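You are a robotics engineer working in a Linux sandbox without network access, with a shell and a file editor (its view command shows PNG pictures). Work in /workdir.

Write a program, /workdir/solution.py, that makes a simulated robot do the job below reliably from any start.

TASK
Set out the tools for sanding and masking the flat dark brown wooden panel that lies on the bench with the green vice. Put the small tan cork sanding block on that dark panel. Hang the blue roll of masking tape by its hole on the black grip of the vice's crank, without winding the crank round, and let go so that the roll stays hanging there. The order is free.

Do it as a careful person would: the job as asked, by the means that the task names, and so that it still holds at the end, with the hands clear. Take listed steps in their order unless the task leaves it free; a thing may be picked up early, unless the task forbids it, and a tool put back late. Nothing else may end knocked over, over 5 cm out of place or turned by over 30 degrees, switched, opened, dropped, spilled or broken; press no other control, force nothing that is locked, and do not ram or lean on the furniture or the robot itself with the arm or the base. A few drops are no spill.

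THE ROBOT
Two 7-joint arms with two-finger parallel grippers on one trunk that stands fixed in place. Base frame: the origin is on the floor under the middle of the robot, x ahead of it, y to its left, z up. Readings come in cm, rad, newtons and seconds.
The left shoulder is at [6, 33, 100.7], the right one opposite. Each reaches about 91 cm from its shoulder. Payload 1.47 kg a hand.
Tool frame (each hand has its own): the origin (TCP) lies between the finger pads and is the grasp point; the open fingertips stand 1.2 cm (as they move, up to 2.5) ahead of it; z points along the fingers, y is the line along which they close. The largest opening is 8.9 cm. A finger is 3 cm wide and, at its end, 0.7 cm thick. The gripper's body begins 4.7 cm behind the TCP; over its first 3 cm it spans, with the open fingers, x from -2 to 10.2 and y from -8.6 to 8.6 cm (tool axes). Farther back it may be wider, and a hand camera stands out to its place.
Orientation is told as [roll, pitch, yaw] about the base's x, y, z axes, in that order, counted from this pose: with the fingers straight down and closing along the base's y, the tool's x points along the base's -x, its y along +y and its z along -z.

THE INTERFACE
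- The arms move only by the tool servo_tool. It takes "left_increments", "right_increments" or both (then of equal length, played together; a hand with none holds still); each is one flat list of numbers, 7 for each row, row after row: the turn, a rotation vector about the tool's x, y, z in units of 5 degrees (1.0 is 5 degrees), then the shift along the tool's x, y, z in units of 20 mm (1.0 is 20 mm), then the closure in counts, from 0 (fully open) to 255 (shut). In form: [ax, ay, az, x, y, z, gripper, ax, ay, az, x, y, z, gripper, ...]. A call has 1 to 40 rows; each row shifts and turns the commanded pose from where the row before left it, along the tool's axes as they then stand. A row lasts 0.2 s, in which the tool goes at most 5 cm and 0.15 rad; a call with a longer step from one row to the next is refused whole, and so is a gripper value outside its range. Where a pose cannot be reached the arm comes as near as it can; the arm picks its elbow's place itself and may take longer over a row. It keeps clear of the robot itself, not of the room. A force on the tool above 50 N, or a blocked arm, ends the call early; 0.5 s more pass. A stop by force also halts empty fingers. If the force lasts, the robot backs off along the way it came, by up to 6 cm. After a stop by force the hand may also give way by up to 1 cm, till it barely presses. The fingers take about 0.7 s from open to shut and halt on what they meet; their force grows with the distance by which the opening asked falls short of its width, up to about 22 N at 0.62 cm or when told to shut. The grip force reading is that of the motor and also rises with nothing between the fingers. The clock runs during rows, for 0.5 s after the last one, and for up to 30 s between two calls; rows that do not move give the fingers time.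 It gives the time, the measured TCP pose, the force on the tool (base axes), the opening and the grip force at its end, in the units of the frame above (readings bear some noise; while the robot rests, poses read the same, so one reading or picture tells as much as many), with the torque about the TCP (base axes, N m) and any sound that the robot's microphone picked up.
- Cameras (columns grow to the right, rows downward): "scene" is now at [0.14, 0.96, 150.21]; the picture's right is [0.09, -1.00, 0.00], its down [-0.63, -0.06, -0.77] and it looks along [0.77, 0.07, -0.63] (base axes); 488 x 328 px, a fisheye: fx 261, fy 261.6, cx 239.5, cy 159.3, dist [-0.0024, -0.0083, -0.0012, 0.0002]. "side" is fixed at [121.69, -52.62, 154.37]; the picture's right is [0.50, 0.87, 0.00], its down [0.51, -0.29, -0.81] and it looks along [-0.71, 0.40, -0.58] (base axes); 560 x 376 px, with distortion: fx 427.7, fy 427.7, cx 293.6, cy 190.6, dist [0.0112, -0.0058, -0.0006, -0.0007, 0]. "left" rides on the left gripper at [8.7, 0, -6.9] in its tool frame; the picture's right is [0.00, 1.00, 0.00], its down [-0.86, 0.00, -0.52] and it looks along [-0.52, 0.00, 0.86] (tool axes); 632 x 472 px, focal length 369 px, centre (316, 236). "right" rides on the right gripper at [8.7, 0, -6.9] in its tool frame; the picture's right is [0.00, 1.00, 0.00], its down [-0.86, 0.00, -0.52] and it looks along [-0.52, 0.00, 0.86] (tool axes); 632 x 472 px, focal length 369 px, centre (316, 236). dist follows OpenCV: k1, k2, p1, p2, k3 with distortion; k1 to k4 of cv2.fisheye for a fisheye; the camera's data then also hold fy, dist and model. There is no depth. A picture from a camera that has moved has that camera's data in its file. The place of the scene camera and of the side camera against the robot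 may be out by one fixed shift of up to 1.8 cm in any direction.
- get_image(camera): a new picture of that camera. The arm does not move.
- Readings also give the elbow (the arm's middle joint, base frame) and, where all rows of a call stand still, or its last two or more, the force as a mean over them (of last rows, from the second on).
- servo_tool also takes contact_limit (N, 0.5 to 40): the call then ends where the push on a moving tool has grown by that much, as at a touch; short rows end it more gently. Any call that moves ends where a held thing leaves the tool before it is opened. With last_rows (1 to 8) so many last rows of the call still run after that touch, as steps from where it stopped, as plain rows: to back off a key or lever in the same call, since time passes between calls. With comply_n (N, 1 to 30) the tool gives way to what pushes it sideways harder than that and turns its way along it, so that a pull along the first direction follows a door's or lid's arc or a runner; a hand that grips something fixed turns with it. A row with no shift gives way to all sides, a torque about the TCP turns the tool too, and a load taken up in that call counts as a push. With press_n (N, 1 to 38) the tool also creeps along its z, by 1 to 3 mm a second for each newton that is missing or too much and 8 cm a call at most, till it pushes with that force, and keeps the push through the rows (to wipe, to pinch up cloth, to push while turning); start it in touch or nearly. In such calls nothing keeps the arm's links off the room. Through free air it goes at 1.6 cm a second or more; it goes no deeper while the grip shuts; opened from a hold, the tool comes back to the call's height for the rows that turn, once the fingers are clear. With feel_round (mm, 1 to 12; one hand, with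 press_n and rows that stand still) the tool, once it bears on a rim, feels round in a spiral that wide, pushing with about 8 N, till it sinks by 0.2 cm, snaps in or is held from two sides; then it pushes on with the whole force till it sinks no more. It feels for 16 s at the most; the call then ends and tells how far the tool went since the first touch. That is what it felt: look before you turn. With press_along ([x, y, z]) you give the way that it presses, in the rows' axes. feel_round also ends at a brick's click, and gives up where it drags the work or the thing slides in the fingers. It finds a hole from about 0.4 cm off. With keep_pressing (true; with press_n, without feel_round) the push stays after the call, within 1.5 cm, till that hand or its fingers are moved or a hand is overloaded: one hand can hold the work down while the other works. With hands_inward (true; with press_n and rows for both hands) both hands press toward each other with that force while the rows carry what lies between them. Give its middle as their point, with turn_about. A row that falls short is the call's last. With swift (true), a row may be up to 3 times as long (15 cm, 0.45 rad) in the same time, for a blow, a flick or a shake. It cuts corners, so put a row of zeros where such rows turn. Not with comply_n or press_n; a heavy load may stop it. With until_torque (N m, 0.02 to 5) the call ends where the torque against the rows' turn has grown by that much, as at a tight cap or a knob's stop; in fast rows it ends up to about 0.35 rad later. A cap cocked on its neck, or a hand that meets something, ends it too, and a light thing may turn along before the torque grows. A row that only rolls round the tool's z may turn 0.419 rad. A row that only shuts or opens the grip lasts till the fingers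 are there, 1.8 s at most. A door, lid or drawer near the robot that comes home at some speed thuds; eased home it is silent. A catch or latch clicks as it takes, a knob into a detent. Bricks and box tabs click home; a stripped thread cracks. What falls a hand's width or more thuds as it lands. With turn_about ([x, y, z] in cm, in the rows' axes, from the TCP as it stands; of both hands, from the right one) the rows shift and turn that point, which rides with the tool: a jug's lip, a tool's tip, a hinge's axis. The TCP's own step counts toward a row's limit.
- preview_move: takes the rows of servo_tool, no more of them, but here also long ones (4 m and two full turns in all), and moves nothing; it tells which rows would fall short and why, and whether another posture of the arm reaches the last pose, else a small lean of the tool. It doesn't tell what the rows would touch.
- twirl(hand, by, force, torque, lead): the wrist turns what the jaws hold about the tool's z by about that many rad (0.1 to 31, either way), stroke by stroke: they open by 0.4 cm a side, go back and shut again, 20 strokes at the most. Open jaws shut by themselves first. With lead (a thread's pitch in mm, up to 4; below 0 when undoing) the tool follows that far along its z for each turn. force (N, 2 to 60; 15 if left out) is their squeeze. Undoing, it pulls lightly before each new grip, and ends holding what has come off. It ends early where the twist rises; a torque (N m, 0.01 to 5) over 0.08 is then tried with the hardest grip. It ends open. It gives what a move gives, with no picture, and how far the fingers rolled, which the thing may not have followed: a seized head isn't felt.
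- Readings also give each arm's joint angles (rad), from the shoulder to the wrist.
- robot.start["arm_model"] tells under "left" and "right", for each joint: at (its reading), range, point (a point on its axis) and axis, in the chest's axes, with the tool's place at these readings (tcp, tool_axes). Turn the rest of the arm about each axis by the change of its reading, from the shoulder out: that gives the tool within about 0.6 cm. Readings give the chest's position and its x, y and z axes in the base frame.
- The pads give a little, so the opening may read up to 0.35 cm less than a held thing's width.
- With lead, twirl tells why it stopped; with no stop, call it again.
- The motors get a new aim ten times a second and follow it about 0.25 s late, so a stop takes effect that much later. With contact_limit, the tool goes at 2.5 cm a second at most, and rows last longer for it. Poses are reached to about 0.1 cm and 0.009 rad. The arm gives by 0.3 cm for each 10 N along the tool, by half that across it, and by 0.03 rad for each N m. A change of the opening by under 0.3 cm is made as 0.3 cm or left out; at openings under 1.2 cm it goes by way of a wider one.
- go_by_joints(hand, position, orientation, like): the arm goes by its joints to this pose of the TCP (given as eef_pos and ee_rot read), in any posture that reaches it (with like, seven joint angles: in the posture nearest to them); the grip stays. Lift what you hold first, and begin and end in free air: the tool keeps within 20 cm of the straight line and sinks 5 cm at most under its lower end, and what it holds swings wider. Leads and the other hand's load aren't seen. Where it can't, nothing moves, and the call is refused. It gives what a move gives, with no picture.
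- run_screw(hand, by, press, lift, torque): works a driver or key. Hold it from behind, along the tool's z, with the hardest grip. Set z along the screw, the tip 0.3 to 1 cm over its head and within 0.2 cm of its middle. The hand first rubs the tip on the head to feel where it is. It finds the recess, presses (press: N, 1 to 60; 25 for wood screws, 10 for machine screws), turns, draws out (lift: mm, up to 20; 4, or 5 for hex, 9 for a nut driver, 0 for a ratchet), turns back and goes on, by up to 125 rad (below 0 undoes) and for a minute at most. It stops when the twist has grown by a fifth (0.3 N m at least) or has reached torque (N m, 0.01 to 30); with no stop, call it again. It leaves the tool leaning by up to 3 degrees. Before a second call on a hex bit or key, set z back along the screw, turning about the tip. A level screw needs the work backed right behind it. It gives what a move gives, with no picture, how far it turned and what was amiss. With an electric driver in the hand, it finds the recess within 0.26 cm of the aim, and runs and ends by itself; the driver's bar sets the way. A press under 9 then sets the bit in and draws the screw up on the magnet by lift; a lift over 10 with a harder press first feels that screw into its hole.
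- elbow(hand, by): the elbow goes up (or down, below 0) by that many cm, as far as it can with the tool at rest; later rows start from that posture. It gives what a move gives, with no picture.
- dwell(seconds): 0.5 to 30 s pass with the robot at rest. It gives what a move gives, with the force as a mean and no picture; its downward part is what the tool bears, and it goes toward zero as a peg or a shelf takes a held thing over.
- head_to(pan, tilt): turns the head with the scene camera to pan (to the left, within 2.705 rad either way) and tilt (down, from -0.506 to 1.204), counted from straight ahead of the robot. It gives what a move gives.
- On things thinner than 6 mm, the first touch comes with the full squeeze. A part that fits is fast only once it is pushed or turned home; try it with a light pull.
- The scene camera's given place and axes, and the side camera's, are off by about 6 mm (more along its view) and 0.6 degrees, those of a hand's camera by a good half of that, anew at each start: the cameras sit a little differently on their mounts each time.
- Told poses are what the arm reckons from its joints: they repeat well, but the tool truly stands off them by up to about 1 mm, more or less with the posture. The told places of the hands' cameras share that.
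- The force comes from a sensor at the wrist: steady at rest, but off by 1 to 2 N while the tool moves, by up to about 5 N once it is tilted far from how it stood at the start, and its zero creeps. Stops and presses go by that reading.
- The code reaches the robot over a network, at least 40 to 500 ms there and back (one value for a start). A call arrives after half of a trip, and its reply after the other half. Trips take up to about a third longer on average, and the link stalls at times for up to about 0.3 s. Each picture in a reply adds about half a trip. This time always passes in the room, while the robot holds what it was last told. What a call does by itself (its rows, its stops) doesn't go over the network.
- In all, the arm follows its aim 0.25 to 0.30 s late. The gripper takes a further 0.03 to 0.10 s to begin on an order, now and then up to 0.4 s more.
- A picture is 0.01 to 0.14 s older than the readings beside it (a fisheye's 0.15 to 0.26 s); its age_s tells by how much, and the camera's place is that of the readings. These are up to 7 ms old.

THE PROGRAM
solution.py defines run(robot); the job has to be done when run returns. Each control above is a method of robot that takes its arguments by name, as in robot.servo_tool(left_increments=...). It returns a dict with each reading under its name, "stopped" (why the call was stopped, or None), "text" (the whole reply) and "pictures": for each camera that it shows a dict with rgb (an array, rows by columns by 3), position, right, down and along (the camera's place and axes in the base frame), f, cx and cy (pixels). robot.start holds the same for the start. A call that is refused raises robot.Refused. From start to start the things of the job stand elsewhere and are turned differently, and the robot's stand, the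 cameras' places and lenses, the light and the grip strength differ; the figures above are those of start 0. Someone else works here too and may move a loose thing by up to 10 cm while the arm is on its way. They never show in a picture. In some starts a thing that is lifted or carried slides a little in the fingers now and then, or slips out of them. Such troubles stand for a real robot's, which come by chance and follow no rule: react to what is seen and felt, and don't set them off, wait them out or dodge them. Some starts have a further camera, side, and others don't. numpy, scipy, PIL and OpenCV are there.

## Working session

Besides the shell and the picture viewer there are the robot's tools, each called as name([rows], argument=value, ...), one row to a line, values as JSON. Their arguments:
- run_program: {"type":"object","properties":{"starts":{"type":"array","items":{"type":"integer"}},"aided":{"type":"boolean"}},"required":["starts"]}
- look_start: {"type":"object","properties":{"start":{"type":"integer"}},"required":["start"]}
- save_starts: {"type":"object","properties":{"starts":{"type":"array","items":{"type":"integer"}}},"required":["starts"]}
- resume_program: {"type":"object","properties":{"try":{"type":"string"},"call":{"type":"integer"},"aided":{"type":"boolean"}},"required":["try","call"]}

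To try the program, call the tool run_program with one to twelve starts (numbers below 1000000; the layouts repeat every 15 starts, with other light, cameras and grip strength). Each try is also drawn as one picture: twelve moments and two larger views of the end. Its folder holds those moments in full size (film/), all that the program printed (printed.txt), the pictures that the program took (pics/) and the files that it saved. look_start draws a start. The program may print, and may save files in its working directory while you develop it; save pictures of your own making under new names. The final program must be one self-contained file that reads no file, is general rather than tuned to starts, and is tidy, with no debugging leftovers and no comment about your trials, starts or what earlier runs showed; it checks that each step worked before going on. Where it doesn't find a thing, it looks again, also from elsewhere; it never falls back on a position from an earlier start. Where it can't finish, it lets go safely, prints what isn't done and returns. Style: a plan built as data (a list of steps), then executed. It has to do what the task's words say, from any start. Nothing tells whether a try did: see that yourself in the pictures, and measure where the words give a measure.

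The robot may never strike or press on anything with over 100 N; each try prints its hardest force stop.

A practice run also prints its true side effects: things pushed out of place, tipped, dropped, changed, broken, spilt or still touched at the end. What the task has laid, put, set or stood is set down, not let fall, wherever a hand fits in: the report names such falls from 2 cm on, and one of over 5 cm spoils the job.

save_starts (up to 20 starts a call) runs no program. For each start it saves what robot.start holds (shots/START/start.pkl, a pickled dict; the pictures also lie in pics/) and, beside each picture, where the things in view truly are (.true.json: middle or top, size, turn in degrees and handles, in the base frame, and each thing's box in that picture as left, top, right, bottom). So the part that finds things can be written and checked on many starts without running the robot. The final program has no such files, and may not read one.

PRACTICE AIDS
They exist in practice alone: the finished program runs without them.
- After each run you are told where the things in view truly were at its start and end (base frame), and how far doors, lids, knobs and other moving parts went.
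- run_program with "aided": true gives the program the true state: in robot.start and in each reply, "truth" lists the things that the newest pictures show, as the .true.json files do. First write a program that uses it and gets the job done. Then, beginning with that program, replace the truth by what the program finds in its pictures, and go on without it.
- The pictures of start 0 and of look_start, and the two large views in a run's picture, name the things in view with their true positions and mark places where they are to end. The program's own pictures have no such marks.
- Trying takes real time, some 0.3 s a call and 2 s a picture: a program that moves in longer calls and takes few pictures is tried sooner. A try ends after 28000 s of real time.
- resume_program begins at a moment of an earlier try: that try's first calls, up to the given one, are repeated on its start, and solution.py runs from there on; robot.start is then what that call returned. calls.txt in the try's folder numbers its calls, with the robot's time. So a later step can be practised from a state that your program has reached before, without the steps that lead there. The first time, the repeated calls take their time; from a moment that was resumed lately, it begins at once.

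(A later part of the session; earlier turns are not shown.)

run_program(starts=[1041,1042,1043,1044,1045,1046,1047,1048,1049,1050,1057,1072])

```text
start 1041: the program ran to its end; ended at 131 s after 80 calls; force stops 0; side effects: none; picture: runs/040_start1041/film.png
truly, at the start (base frame, cm): cork sanding block middle [76.1, 4.3, 89.7], turned -60.0 degrees; walnut top panel middle [80.8, -17.9, 88.9], turned 95.0 degrees; masking tape middle [60.5, -3.4, 89.2], turned 138.0 degrees; bench vice crank middle [44.9, 15.0, 97.3], turned to 0.0 degrees (shut 0.0, open 2400.0); wooden dowel middle [53.5, -18.5, 88.7], turned -90.0 degrees; bench vice jaw middle [52.8, 15.0, 95.4], slid to 0.0 (shut 0.0, open 6.0); parts bin middle [57.5, -19.2, 91.6], turned -90.0 degrees; wooden dowel middle [57.0, -19.6, 88.7], turned -90.0 degrees; brass spike middle [53.5, -29.6, 89.5], turned -90.0 degrees; wooden dowel middle [60.5, -19.8, 88.7], turned -90.0 degrees; brass spike middle [57.0, -29.7, 89.5], turned -90.0 degrees; parts bin middle [57.5, -29.7, 91.6], turned -90.0 degrees; brass spike middle [60.5, -29.5, 89.5], turned -90.0 degrees; rubber foot middle [53.5, -40.2, 88.8], turned -90.0 degrees; parts bin middle [57.5, -40.2, 91.6], turned -90.0 degrees; rubber foot middle [57.0, -40.8, 88.8], turned -90.0 degrees
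truly, at the end (base frame, cm): cork sanding block middle [80.5, -17.9, 91.5], turned -85.0 degrees; walnut top panel middle [80.8, -17.9, 88.9], turned 95.0 degrees; masking tape middle [42.4, 15.0, 97.2], turned 90.0 degrees; rubber foot middle [53.5, -40.2, 88.8], turned -90.0 degrees
truly, parts that move: bench vice crank turns from 0 (shut) to 2400 (open) degrees: 0 at the start, 0 to 0 on the way, 0 at the end; bench vice jaw slides from 0 (shut) to 60 (open) mm: 0 at the start, 0 to 0 on the way, 0 at the end
While trying to put the cork block on the dark panel: the block has moved
Done: get ready and find the vice
Done: put the cork block on the dark panel
Done: hang the roll of tape on the crank's grip
Done: take the hands clear

start 1042: the program ran to its end; ended at 109 s after 67 calls; force stops 0; side effects: none; picture: runs/040_start1042/film.png
truly, at the start (base frame, cm): cork sanding block middle [74.5, -4.4, 89.7], turned -86.0 degrees; walnut top panel middle [77.9, -48.7, 88.9], turned 77.0 degrees; masking tape middle [54.2, -11.2, 89.2], turned 93.0 degrees; bench vice crank middle [44.9, 15.0, 97.3], turned to 0.0 degrees (shut 0.0, open 2400.0); bench vice jaw middle [52.8, 15.0, 95.4], slid to 0.0 (shut 0.0, open 6.0); wooden dowel middle [53.5, -31.3, 88.7], turned -90.0 degrees; parts bin middle [57.5, -32.0, 91.6], turned -90.0 degrees; wooden dowel middle [57.0, -32.4, 88.7], turned -90.0 degrees; brass spike middle [53.5, -42.4, 89.5], turned -90.0 degrees; wooden dowel middle [60.5, -32.6, 88.7], turned -90.0 degrees; brass spike middle [57.0, -42.5, 89.5], turned -90.0 degrees; parts bin middle [57.5, -42.5, 91.6], turned -90.0 degrees
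truly, at the end (base frame, cm): cork sanding block middle [77.6, -48.7, 91.5], turned -103.0 degrees; walnut top panel middle [77.9, -48.7, 88.9], turned 77.0 degrees; masking tape middle [42.5, 15.0, 97.3], turned 91.0 degrees; rubber foot middle [53.5, -53.0, 88.8], turned -90.0 degrees; first woofer screw middle [68.3, -69.4, 104.3], slid to 0.0 (shut 0.0, open 1.4); parts bin middle [57.5, -53.0, 91.6], turned -90.0 degrees; brass spike middle [53.5, -42.4, 89.5], turned -90.0 degrees; rubber foot middle [57.0, -53.6, 88.8], turned -90.0 degrees; parts bin middle [57.5, -42.5, 91.6], turned -90.0 degrees; brass spike middle [57.0, -42.5, 89.5], turned -90.0 degrees
truly, parts that move: bench vice crank turns from 0 (shut) to 2400 (open) degrees: 0 at the start, 0 to 0 on the way, 0 at the end; bench vice jaw slides from 0 (shut) to 60 (open) mm: 0 at the start, 0 to 0 on the way, 0 at the end; first woofer screw slides from 0 (shut) to 14 (open) mm: 0 at the start, 0 to 0 on the way, 0 at the end; fourth woofer screw slides from 0 (shut) to 14 (open) mm: 0 at the start, 0 to 0 on the way, 0 at the end
Done: get ready and find the vice
Done: put the cork block on the dark panel
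Done: hang the roll of tape on the crank's grip
Done: take the hands clear

start 1043: the program ran to its end; ended at 179 s after 103 calls; force stops 0; side effects: none; picture: runs/040_start1043/film.png
truly, at the start (base frame, cm): cork sanding block middle [81.1, -23.8, 89.7], turned 94.0 degrees; walnut top panel middle [80.1, -47.0, 88.9], turned 93.0 degrees; masking tape middle [58.6, -14.6, 89.2], turned -41.0 degrees; bench vice crank middle [44.9, 10.0, 97.3], turned to 0.0 degrees (shut 0.0, open 2400.0); bench vice jaw middle [52.8, 10.0, 95.4], slid to 0.0 (shut 0.0, open 6.0); wooden dowel middle [53.5, -29.4, 88.7], turned -90.0 degrees; brass spike middle [53.5, -40.5, 89.5], turned -90.0 degrees; parts bin middle [57.5, -30.1, 91.6], turned -90.0 degrees; wooden dowel middle [57.0, -30.5, 88.7], turned -90.0 degrees; parts bin middle [57.5, -40.6, 91.6], turned -90.0 degrees; brass spike middle [57.0, -40.6, 89.5], turned -90.0 degrees; wooden dowel middle [60.5, -30.7, 88.7], turned -90.0 degrees; brass spike middle [60.5, -40.4, 89.5], turned -90.0 degrees; rubber foot middle [53.5, -51.1, 88.8], turned -90.0 degrees; parts bin middle [57.5, -51.1, 91.6], turned -90.0 degrees; rubber foot middle [57.0, -51.7, 88.8], turned -90.0 degrees
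truly, at the end (base frame, cm): cork sanding block middle [80.1, -46.7, 91.5], turned 78.0 degrees; walnut top panel middle [80.1, -47.0, 88.9], turned 93.0 degrees; masking tape middle [42.7, 10.0, 97.2], turned -90.0 degrees; rubber foot middle [53.5, -51.1, 88.8], turned -90.0 degrees; parts bin middle [57.5, -51.1, 91.6], turned -90.0 degrees; brass spike middle [53.5, -40.5, 89.5], turned -90.0 degrees; rubber foot middle [57.0, -51.7, 88.8], turned -90.0 degrees; parts bin middle [57.5, -40.6, 91.6], turned -90.0 degrees
truly, parts that move: bench vice crank turns from 0 (shut) to 2400 (open) degrees: 0 at the start, 0 to 0 on the way, 0 at the end; bench vice jaw slides from 0 (shut) to 60 (open) mm: 0 at the start, 0 to 0 on the way, 0 at the end
While trying to put the cork block on the dark panel: stopped in row 6 (right hand): the held thing left the tool; the commanded pose is now the measured one
While trying to put the cork block on the dark panel: the block slid down in the fingers
Done: get ready and find the vice
Done: put the cork block on the dark panel
Done: hang the roll of tape on the crank's grip
Done: take the hands clear

start 1044: the program ran to its end; ended at 112 s after 67 calls; force stops 0; side effects: none; picture: runs/040_start1044/film.png
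truly, at the start (base frame, cm): cork sanding block middle [82.7, -7.0, 89.7], turned 106.0 degrees; walnut top panel middle [82.5, -28.0, 88.9], turned -90.0 degrees; masking tape middle [65.7, 6.5, 89.2], turned 142.0 degrees; bench vice crank middle [44.9, 20.0, 97.3], turned to 0.0 degrees (shut 0.0, open 2400.0); bench vice jaw middle [52.8, 20.0, 95.4], slid to 0.0 (shut 0.0, open 6.0); wooden dowel middle [58.0, -23.3, 88.7], turned -90.0 degrees; parts bin middle [62.0, -24.0, 91.6], turned -90.0 degrees; wooden dowel middle [61.5, -24.4, 88.7], turned -90.0 degrees; brass spike middle [58.0, -34.4, 89.5], turned -90.0 degrees; wooden dowel middle [65.0, -24.6, 88.7], turned -90.0 degrees; parts bin middle [62.0, -34.5, 91.6], turned -90.0 degrees; brass spike middle [61.5, -34.5, 89.5], turned -90.0 degrees
truly, at the end (base frame, cm): cork sanding block middle [82.5, -28.0, 91.5], turned 89.0 degrees; walnut top panel middle [82.5, -28.0, 88.9], turned -90.0 degrees; masking tape middle [42.6, 20.0, 97.3], turned 89.0 degrees
truly, parts that move: bench vice crank turns from 0 (shut) to 2400 (open) degrees: 0 at the start, 0 to 0 on the way, 0 at the end; bench vice jaw slides from 0 (shut) to 60 (open) mm: 0 at the start, 0 to 0 on the way, 0 at the end
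Done: get ready and find the vice
Done: put the cork block on the dark panel
Done: hang the roll of tape on the crank's grip
Done: take the hands clear

start 1045: the program ran to its end; ended at 151 s after 85 calls; force stops 0; side effects: none; picture: runs/040_start1045/film.png
truly, at the start (base frame, cm): cork sanding block middle [93.1, -12.4, 89.7], turned 98.0 degrees; walnut top panel middle [77.1, -33.6, 88.9], turned 99.0 degrees; masking tape middle [68.8, -9.4, 89.2], turned -133.0 degrees; bench vice crank middle [44.9, 15.0, 97.3], turned to 0.0 degrees (shut 0.0, open 2400.0); bench vice jaw middle [52.8, 15.0, 95.4], slid to 0.0 (shut 0.0, open 6.0); wooden dowel middle [53.5, -23.7, 88.7], turned -90.0 degrees; parts bin middle [57.5, -24.4, 91.6], turned -90.0 degrees; wooden dowel middle [57.0, -24.8, 88.7], turned -90.0 degrees; brass spike middle [53.5, -34.8, 89.5], turned -90.0 degrees; wooden dowel middle [60.5, -25.0, 88.7], turned -90.0 degrees; parts bin middle [57.5, -34.9, 91.6], turned -90.0 degrees; brass spike middle [57.0, -34.9, 89.5], turned -90.0 degrees; brass spike middle [60.5, -34.7, 89.5], turned -90.0 degrees; rubber foot middle [53.5, -45.4, 88.8], turned -90.0 degrees; parts bin middle [57.5, -45.4, 91.6], turned -90.0 degrees; rubber foot middle [57.0, -46.0, 88.8], turned -90.0 degrees
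truly, at the end (base frame, cm): cork sanding block middle [76.8, -33.5, 91.5], turned 39.0 degrees; walnut top panel middle [77.1, -33.6, 88.9], turned 99.0 degrees; masking tape middle [42.6, 15.0, 97.3], turned -90.0 degrees; rubber foot middle [53.5, -45.4, 88.8], turned -90.0 degrees; parts bin middle [57.5, -45.4, 91.6], turned -90.0 degrees; rubber foot middle [57.0, -46.0, 88.8], turned -90.0 degrees
truly, parts that move: bench vice crank turns from 0 (shut) to 2400 (open) degrees: 0 at the start, 0 to 0 on the way, 0 at the end; bench vice jaw slides from 0 (shut) to 60 (open) mm: 0 at the start, 0 to 0 on the way, 0 at the end
While trying to put the cork block on the dark panel: stopped in row 6 (right hand): the held thing left the tool; the commanded pose is now the measured one
Done: get ready and find the vice
Done: put the cork block on the dark panel
Done: hang the roll of tape on the crank's grip
Done: take the hands clear

start 1046: the program ran to its end; ended at 101 s after 67 calls; force stops 0; side effects: none; picture: runs/040_start1046/film.png
truly, at the start (base frame, cm): cork sanding block middle [82.1, -0.5, 89.7], turned -70.0 degrees; walnut top panel middle [84.7, -20.2, 88.9], turned -89.0 degrees; masking tape middle [65.3, -2.9, 89.2], turned 115.0 degrees; bench vice crank middle [49.9, 20.0, 97.3], turned to 0.0 degrees (shut 0.0, open 2400.0); bench vice jaw middle [57.8, 20.0, 95.4], slid to 0.0 (shut 0.0, open 6.0); wooden dowel middle [58.5, -18.5, 88.7], turned -90.0 degrees; brass spike middle [58.5, -29.6, 89.5], turned -90.0 degrees; wooden dowel middle [62.0, -19.6, 88.7], turned -90.0 degrees; parts bin middle [62.5, -19.2, 91.6], turned -90.0 degrees; brass spike middle [62.0, -29.7, 89.5], turned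 -90.0 degrees; parts bin middle [62.5, -29.7, 91.6], turned -90.0 degrees; wooden dowel middle [65.5, -19.8, 88.7], turned -90.0 degrees; brass spike middle [65.5, -29.5, 89.5], turned -90.0 degrees; rubber foot middle [58.5, -40.2, 88.8], turned -90.0 degrees; parts bin middle [62.5, -40.2, 91.6], turned -90.0 degrees; rubber foot middle [62.0, -40.8, 88.8], turned -90.0 degrees
truly, at the end (base frame, cm): cork sanding block middle [84.6, -20.0, 91.5], turned -90.0 degrees; walnut top panel middle [84.7, -20.2, 88.9], turned -89.0 degrees; masking tape middle [47.8, 20.0, 97.3], turned 89.0 degrees
truly, parts that move: bench vice crank turns from 0 (shut) to 2400 (open) degrees: 0 at the start, 0 to 0 on the way, 0 at the end; bench vice jaw slides from 0 (shut) to 60 (open) mm: 0 at the start, 0 to 0 on the way, 0 at the end
Done: get ready and find the vice
Done: put the cork block on the dark panel
Done: hang the roll of tape on the crank's grip
Done: take the hands clear

start 1047: the program ran to its end; ended at 106 s after 67 calls; force stops 0; side effects: none; picture: runs/040_start1047/film.png
truly, at the start (base frame, cm): cork sanding block middle [74.7, 4.2, 89.7], turned 98.0 degrees; walnut top panel middle [77.0, -19.1, 88.9], turned -105.0 degrees; masking tape middle [56.1, 6.7, 89.2], turned -95.0 degrees; bench vice crank middle [44.9, 20.0, 97.3], turned to 0.0 degrees (shut 0.0, open 2400.0); bench vice jaw middle [52.8, 20.0, 95.4], slid to 0.0 (shut 0.0, open 6.0); wooden dowel middle [53.5, -16.2, 88.7], turned -90.0 degrees; parts bin middle [57.5, -16.9, 91.6], turned -90.0 degrees; wooden dowel middle [57.0, -17.3, 88.7], turned -90.0 degrees; brass spike middle [53.5, -27.3, 89.5], turned -90.0 degrees; wooden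 dowel middle [60.5, -17.5, 88.7], turned -90.0 degrees; parts bin middle [57.5, -27.4, 91.6], turned -90.0 degrees; brass spike middle [57.0, -27.4, 89.5], turned -90.0 degrees; brass spike middle [60.5, -27.2, 89.5], turned -90.0 degrees; rubber foot middle [53.5, -37.9, 88.8], turned -90.0 degrees; parts bin middle [57.5, -37.9, 91.6], turned -90.0 degrees; rubber foot middle [57.0, -38.5, 88.8], turned -90.0 degrees
truly, at the end (base frame, cm): cork sanding block middle [76.6, -19.1, 91.5], turned 75.0 degrees; walnut top panel middle [77.0, -19.1, 88.9], turned -105.0 degrees; masking tape middle [42.5, 20.0, 97.2], turned -90.0 degrees; rubber foot middle [53.5, -37.9, 88.8], turned -90.0 degrees; bench vice crank middle [44.9, 20.0, 97.3], turned to 0.0 degrees (shut 0.0, open 2400.0)
truly, parts that move: bench vice crank turns from 0 (shut) to 2400 (open) degrees: 0 at the start, 0 to 0 on the way, 0 at the end; bench vice jaw slides from 0 (shut) to 60 (open) mm: 0 at the start, 0 to 0 on the way, 0 at the end
Done: get ready and find the vice
Done: put the cork block on the dark panel
Done: hang the roll of tape on the crank's grip
Done: take the hands clear

start 1048: the program ran to its end; ended at 146 s after 77 calls; force stops 0; side effects: none; picture: runs/040_start1048/film.png
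truly, at the start (base frame, cm): cork sanding block middle [90.0, -7.4, 89.7], turned -86.0 degrees; walnut top panel middle [84.3, -30.4, 88.9], turned 74.0 degrees; masking tape middle [67.0, -1.1, 89.2], turned 4.0 degrees; bench vice crank middle [49.9, 15.0, 97.3], turned to 0.0 degrees (shut 0.0, open 2400.0); bench vice jaw middle [57.8, 15.0, 95.4], slid to 0.0 (shut 0.0, open 6.0); wooden dowel middle [58.5, -20.0, 88.7], turned -90.0 degrees; parts bin middle [62.5, -20.7, 91.6], turned -90.0 degrees; wooden dowel middle [62.0, -21.1, 88.7], turned -90.0 degrees; brass spike middle [58.5, -31.1, 89.5], turned -90.0 degrees; wooden dowel middle [65.5, -21.3, 88.7], turned -90.0 degrees; brass spike middle [62.0, -31.2, 89.5], turned -90.0 degrees; parts bin middle [62.5, -31.2, 91.6], turned -90.0 degrees; brass spike middle [65.5, -31.0, 89.5], turned -90.0 degrees; rubber foot middle [58.5, -41.7, 88.8], turned -90.0 degrees; parts bin middle [62.5, -41.7, 91.6], turned -90.0 degrees; rubber foot middle [62.0, -42.3, 88.8], turned -90.0 degrees
truly, at the end (base frame, cm): cork sanding block middle [84.0, -30.4, 91.5], turned -47.0 degrees; walnut top panel middle [84.3, -30.4, 88.9], turned 74.0 degrees; masking tape middle [47.5, 15.0, 97.3], turned -91.0 degrees
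truly, parts that move: bench vice crank turns from 0 (shut) to 2400 (open) degrees: 0 at the start, 0 to 0 on the way, 0 at the end; bench vice jaw slides from 0 (shut) to 60 (open) mm: 0 at the start, 0 to 0 on the way, 0 at the end
While trying to hang the roll of tape on the crank's grip: the roll has moved
Done: get ready and find the vice
Done: put the cork block on the dark panel
Done: hang the roll of tape on the crank's grip
Done: take the hands clear

start 1049: the program ran to its end; ended at 110 s after 69 calls; force stops 0; side effects: none; picture: runs/040_start1049/film.png
truly, at the start (base frame, cm): cork sanding block middle [53.3, -65.6, 89.7], turned -35.0 degrees; walnut top panel middle [33.8, -84.7, 88.9], turned -153.0 degrees; masking tape middle [44.2, -47.9, 89.2], turned 69.0 degrees; bench vice crank middle [49.4, -21.1, 97.3], turned to 0.0 degrees (shut 0.0, open 2400.0); bench vice jaw middle [55.0, -26.7, 95.4], slid to 0.0 (shut 0.0, open 6.0); wooden dowel middle [22.9, -59.9, 88.7], turned -135.0 degrees; parts bin middle [25.2, -63.2, 91.6], turned -135.0 degrees; wooden dowel middle [24.6, -63.1, 88.7], turned -135.0 degrees
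truly, at the end (base frame, cm): cork sanding block middle [33.8, -84.9, 91.5], turned -153.0 degrees; walnut top panel middle [33.8, -84.7, 88.9], turned -153.0 degrees; masking tape middle [47.8, -19.6, 97.3], turned 45.0 degrees; parts bin middle [25.2, -63.2, 91.6], turned -135.0 degrees; wooden dowel middle [22.9, -59.9, 88.7], turned -135.0 degrees; wooden dowel middle [24.6, -63.1, 88.7], turned -135.0 degrees; wooden dowel middle [26.9, -65.7, 88.7], turned -135.0 degrees; bench vice jaw middle [55.0, -26.7, 95.4], slid to 0.0 (shut 0.0, open 6.0)
truly, parts that move: bench vice crank turns from 0 (shut) to 2400 (open) degrees: 0 at the start, 0 to 0 on the way, 0 at the end; bench vice jaw slides from 0 (shut) to 60 (open) mm: 0 at the start, 0 to 0 on the way, 0 at the end; first woofer screw slides from 0 (shut) to 14 (open) mm: 0 at the start, 0 to 0 on the way, 0 at the end; fourth woofer screw slides from 0 (shut) to 14 (open) mm: 0 at the start, 0 to 0 on the way, 0 at the end
Done: get ready and find the vice
Done: put the cork block on the dark panel
Done: hang the roll of tape on the crank's grip
Done: take the hands clear

start 1050: the program ran to its end; ended at 128 s after 80 calls; force stops 0; side effects: none; picture: runs/040_start1050/film.png
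truly, at the start (base frame, cm): cork sanding block middle [56.5, -15.2, 89.7], turned 141.0 degrees; walnut top panel middle [78.0, -39.1, 88.9], turned -90.0 degrees; masking tape middle [70.0, 0.6, 89.2], turned -54.0 degrees; bench vice crank middle [44.9, 15.0, 97.3], turned to 0.0 degrees (shut 0.0, open 2400.0); bench vice jaw middle [52.8, 15.0, 95.4], slid to 0.0 (shut 0.0, open 6.0); wooden dowel middle [53.5, -34.4, 88.7], turned -90.0 degrees; parts bin middle [57.5, -35.1, 91.6], turned -90.0 degrees; wooden dowel middle [57.0, -35.5, 88.7], turned -90.0 degrees; wooden dowel middle [60.5, -35.7, 88.7], turned -90.0 degrees; brass spike middle [53.5, -45.5, 89.5], turned -90.0 degrees; parts bin middle [57.5, -45.6, 91.6], turned -90.0 degrees; brass spike middle [57.0, -45.6, 89.5], turned -90.0 degrees; brass spike middle [60.5, -45.4, 89.5], turned -90.0 degrees
truly, at the end (base frame, cm): cork sanding block middle [74.6, -39.0, 91.5], turned 0.0 degrees; walnut top panel middle [78.0, -39.1, 88.9], turned -90.0 degrees; masking tape middle [42.7, 15.0, 97.3], turned -89.0 degrees; rubber foot middle [53.5, -56.1, 88.8], turned -90.0 degrees; brass spike middle [53.5, -45.5, 89.5], turned -90.0 degrees; first woofer screw middle [68.3, -69.4, 104.3], slid to 0.0 (shut 0.0, open 1.4); parts bin middle [57.5, -56.1, 91.6], turned -90.0 degrees; parts bin middle [57.5, -45.6, 91.6], turned -90.0 degrees; brass spike middle [57.0, -45.6, 89.5], turned -90.0 degrees; rubber foot middle [57.0, -56.7, 88.8], turned -90.0 degrees
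truly, parts that move: bench vice crank turns from 0 (shut) to 2400 (open) degrees: 0 at the start, 0 to 0 on the way, 0 at the end; bench vice jaw slides from 0 (shut) to 60 (open) mm: 0 at the start, 0 to 0 on the way, 0 at the end; first woofer screw slides from 0 (shut) to 14 (open) mm: 0 at the start, 0 to 0 on the way, 0 at the end; fourth woofer screw slides from 0 (shut) to 14 (open) mm: 0 at the start, 0 to 0 on the way, 0 at the end; third woofer screw slides from 0 (shut) to 14 (open) mm: 0 at the start, 0 to 0 on the way, 0 at the end
While trying to put the cork block on the dark panel: the block has moved
Done: get ready and find the vice
Done: put the cork block on the dark panel
Done: hang the roll of tape on the crank's grip
Done: take the hands clear

start 1057: the program ran to its end; ended at 119 s after 67 calls; force stops 0; side effects: none; picture: runs/040_start1057/film.png
truly, at the start (base frame, cm): cork sanding block middle [74.5, -4.4, 89.7], turned -86.0 degrees; walnut top panel middle [77.9, -48.7, 88.9], turned 77.0 degrees; masking tape middle [54.2, -11.2, 89.2], turned 93.0 degrees; bench vice crank middle [44.9, 15.0, 97.3], turned to 0.0 degrees (shut 0.0, open 2400.0); bench vice jaw middle [52.8, 15.0, 95.4], slid to 0.0 (shut 0.0, open 6.0); wooden dowel middle [53.5, -31.3, 88.7], turned -90.0 degrees; parts bin middle [57.5, -32.0, 91.6], turned -90.0 degrees; wooden dowel middle [57.0, -32.4, 88.7], turned -90.0 degrees; wooden dowel middle [60.5, -32.6, 88.7], turned -90.0 degrees; brass spike middle [53.5, -42.4, 89.5], turned -90.0 degrees; parts bin middle [57.5, -42.5, 91.6], turned -90.0 degrees; brass spike middle [57.0, -42.5, 89.5], turned -90.0 degrees
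truly, at the end (base frame, cm): cork sanding block middle [77.4, -48.8, 91.5], turned -103.0 degrees; walnut top panel middle [77.9, -48.7, 88.9], turned 77.0 degrees; masking tape middle [42.6, 15.0, 97.3], turned 90.0 degrees; rubber foot middle [53.5, -53.0, 88.8], turned -90.0 degrees; parts bin middle [57.5, -53.0, 91.6], turned -90.0 degrees; brass spike middle [53.5, -42.4, 89.5], turned -90.0 degrees; rubber foot middle [57.0, -53.6, 88.8], turned -90.0 degrees; parts bin middle [57.5, -42.5, 91.6], turned -90.0 degrees; brass spike middle [57.0, -42.5, 89.5], turned -90.0 degrees
truly, parts that move: bench vice crank turns from 0 (shut) to 2400 (open) degrees: 0 at the start, 0 to 0 on the way, -0 at the end; bench vice jaw slides from 0 (shut) to 60 (open) mm: 0 at the start, 0 to 0 on the way, -0 at the end; fourth woofer screw slides from 0 (shut) to 14 (open) mm: 0 at the start, 0 to 0 on the way, 0 at the end
Done: get ready and find the vice
Done: put the cork block on the dark panel
Done: hang the roll of tape on the crank's grip
Done: take the hands clear

start 1072: the program ran to its end; ended at 164 s after 105 calls; force stops 0; side effects: none; picture: runs/040_start1072/film.png
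truly, at the start (base frame, cm): cork sanding block middle [74.5, -4.4, 89.7], turned -86.0 degrees; walnut top panel middle [77.9, -48.7, 88.9], turned 77.0 degrees; masking tape middle [54.2, -11.2, 89.2], turned 93.0 degrees; bench vice crank middle [44.9, 15.0, 97.3], turned to 0.0 degrees (shut 0.0, open 2400.0); bench vice jaw middle [52.8, 15.0, 95.4], slid to 0.0 (shut 0.0, open 6.0); wooden dowel middle [53.5, -31.3, 88.7], turned -90.0 degrees; parts bin middle [57.5, -32.0, 91.6], turned -90.0 degrees; wooden dowel middle [57.0, -32.4, 88.7], turned -90.0 degrees; brass spike middle [53.5, -42.4, 89.5], turned -90.0 degrees; wooden dowel middle [60.5, -32.6, 88.7], turned -90.0 degrees; parts bin middle [57.5, -42.5, 91.6], turned -90.0 degrees; brass spike middle [57.0, -42.5, 89.5], turned -90.0 degrees; brass spike middle [60.5, -42.3, 89.5], turned -90.0 degrees; rubber foot middle [53.5, -53.0, 88.8], turned -90.0 degrees; parts bin middle [57.5, -53.0, 91.6], turned -90.0 degrees; rubber foot middle [57.0, -53.6, 88.8], turned -90.0 degrees
truly, at the end (base frame, cm): cork sanding block middle [77.8, -48.5, 91.5], turned -102.0 degrees; walnut top panel middle [77.9, -48.7, 88.9], turned 77.0 degrees; masking tape middle [42.7, 15.0, 97.3], turned 90.0 degrees; rubber foot middle [53.5, -53.0, 88.8], turned -90.0 degrees; parts bin middle [57.5, -53.0, 91.6], turned -90.0 degrees; brass spike middle [53.5, -42.4, 89.5], turned -90.0 degrees; rubber foot middle [57.0, -53.6, 88.8], turned -90.0 degrees; parts bin middle [57.5, -42.5, 91.6], turned -90.0 degrees; brass spike middle [57.0, -42.5, 89.5], turned -90.0 degrees
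truly, parts that move: bench vice crank turns from 0 (shut) to 2400 (open) degrees: 0 at the start, 0 to 0 on the way, 0 at the end; bench vice jaw slides from 0 (shut) to 60 (open) mm: 0 at the start, 0 to 0 on the way, 0 at the end; first woofer screw slides from 0 (shut) to 14 (open) mm: 0 at the start, 0 to 0 on the way, 0 at the end; fourth woofer screw slides from 0 (shut) to 14 (open) mm: 0 at the start, 0 to 0 on the way, 0 at the end
While trying to put the cork block on the dark panel: stopped in row 7 (right hand): the held thing left the tool; the commanded pose is now the measured one
While trying to put the cork block on the dark panel: stopped in row 8 (right hand): the held thing left the tool; the commanded pose is now the measured one
Done: get ready and find the vice
Done: put the cork block on the dark panel
Done: hang the roll of tape on the crank's grip
Done: take the hands clear
```

View /workdir/runs/040_start1050/film.png

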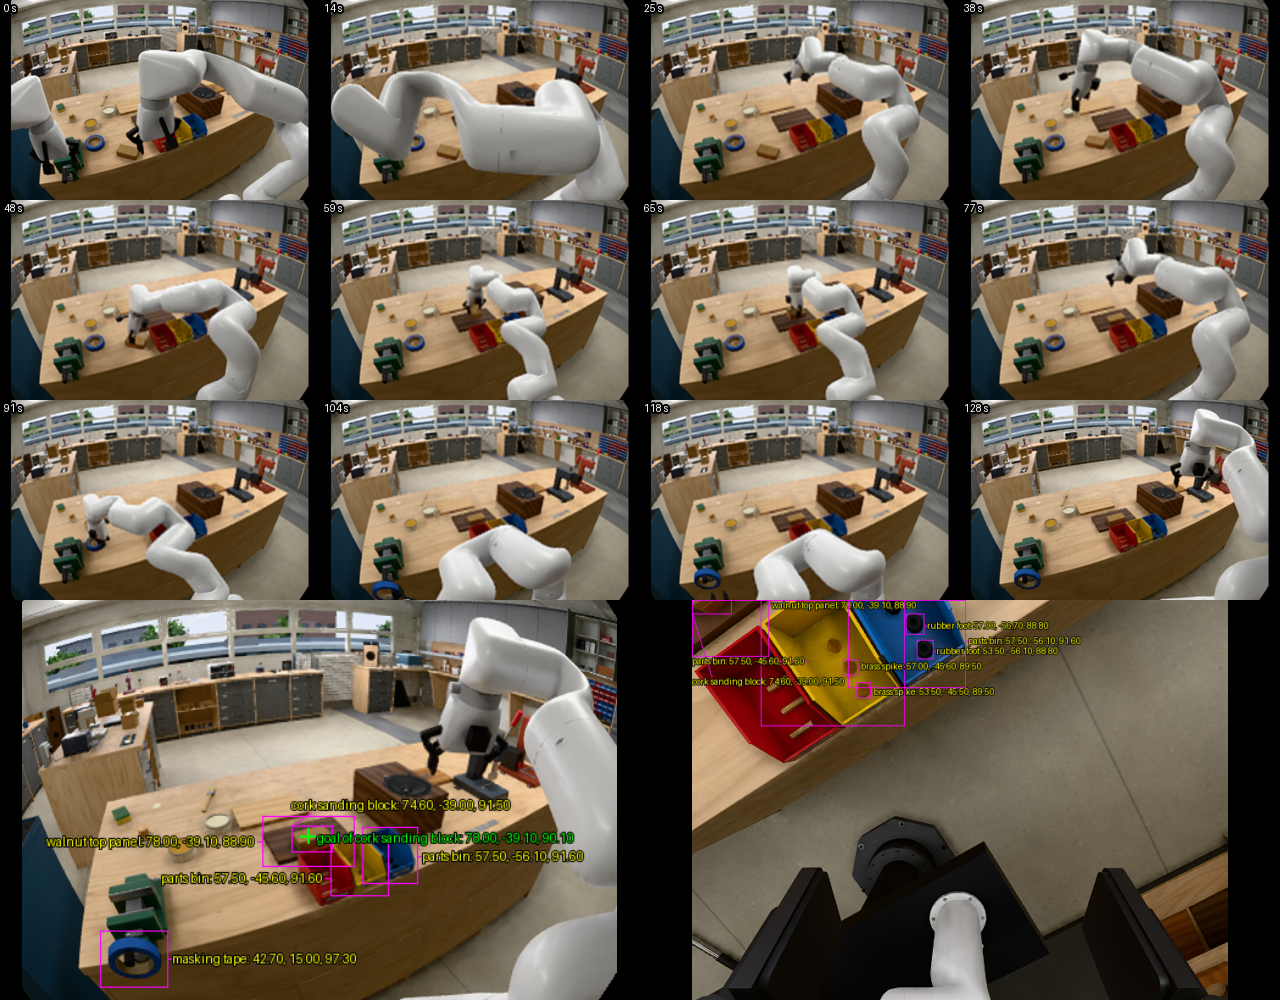

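```bash
cd /workdir && python3 -c "
from PIL import Image, ImageDraw
import glob
ds=sorted(glob.glob('runs/039_start*')+glob.glob('runs/040_start*'))
W=Image.new('RGB',(240*8,180*6))
for i,d in enumerate(ds):
    fs=sorted(glob.glob(d+'/pics/*_right.png'))
    for j,f in enumerate(fs[-2:]):
        m=Image.open(f).convert('RGB').resize((240,180)); ImageDraw.Draw(m).text((4,4),d[-4:],fill=(255,255,0))
        k=2*i+j; W.paste(m,((k%8)*240,(k//8)*180))
W.save('ends.png')
"; md5sum solution.py final_candidate.py runs/040_start1072/solution.py; for d in runs/039_* runs/040_*; do grep -H "While\|NOT" $d/printed.txt | sed 's/runs.0.._start//; s/.printed.txt//' | cut -c1-150; done
```

```text
3577729960587752d4abe231fbb03c73  solution.py
3577729960587752d4abe231fbb03c73  final_candidate.py
3577729960587752d4abe231fbb03c73  runs/040_start1072/solution.py
1029:While trying to hang the roll of tape on the crank's grip: the roll has moved
1033:While trying to hang the roll of tape on the crank's grip: stopped in row 5 (right hand): the held thing left the tool; the commanded pose is now
1034:While trying to put the cork block on the dark panel: stopped in row 23 (right hand): the held thing left the tool; the commanded pose is now the
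1036:While trying to put the cork block on the dark panel: the block is no longer there
1038:While trying to put the cork block on the dark panel: stopped in row 8 (right hand): the held thing left the tool; the commanded pose is now the 
1038:While trying to put the cork block on the dark panel: stopped in row 12 (right hand): the held thing left the tool; the commanded pose is now the
1039:While trying to hang the roll of tape on the crank's grip: the roll is no longer there
1041:While trying to put the cork block on the dark panel: the block has moved
1043:While trying to put the cork block on the dark panel: stopped in row 6 (right hand): the held thing left the tool; the commanded pose is now the 
1043:While trying to put the cork block on the dark panel: the block slid down in the fingers
1045:While trying to put the cork block on the dark panel: stopped in row 6 (right hand): the held thing left the tool; the commanded pose is now the 
1048:While trying to hang the roll of tape on the crank's grip: the roll has moved
1050:While trying to put the cork block on the dark panel: the block has moved
1072:While trying to put the cork block on the dark panel: stopped in row 7 (right hand): the held thing left the tool; the commanded pose is now the 
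1072:While trying to put the cork block on the dark panel: stopped in row 8 (right hand): the held thing left the tool; the commanded pose is now the 
```

View /workdir/ends.png

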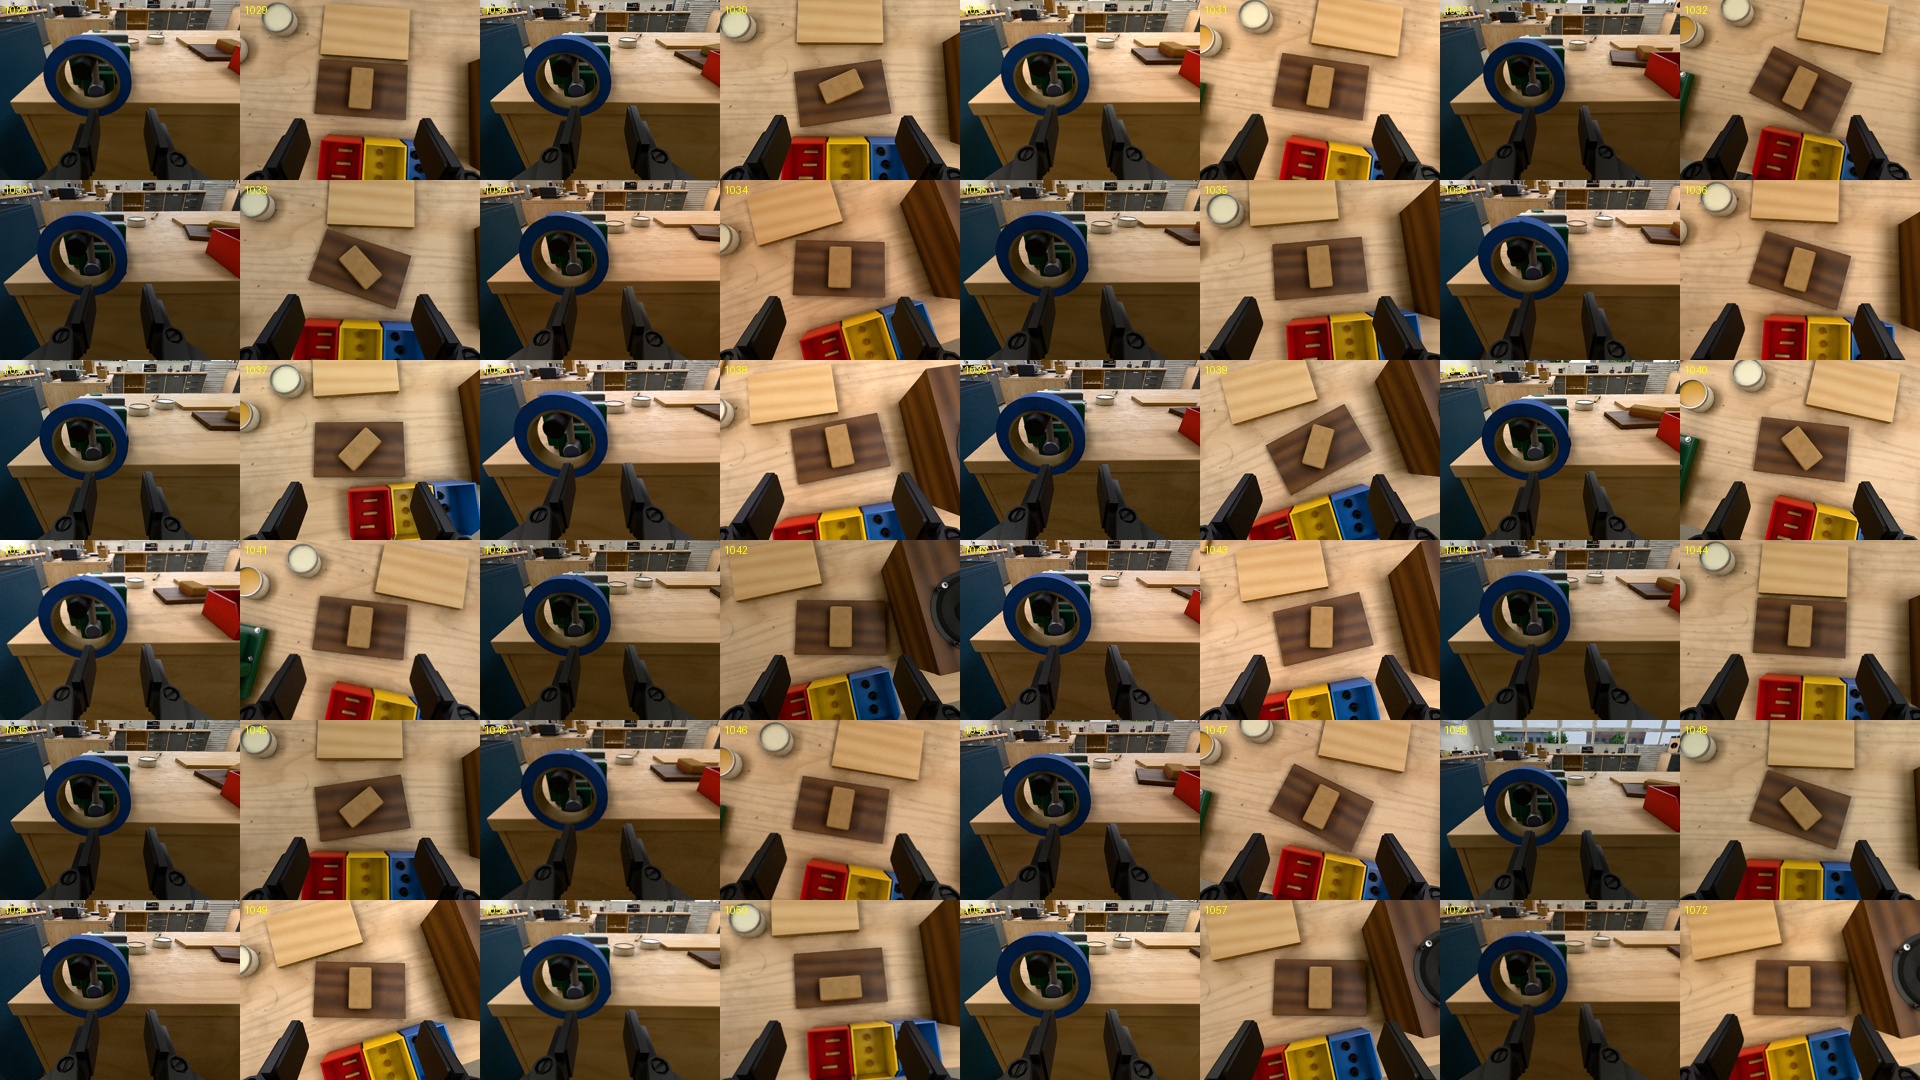

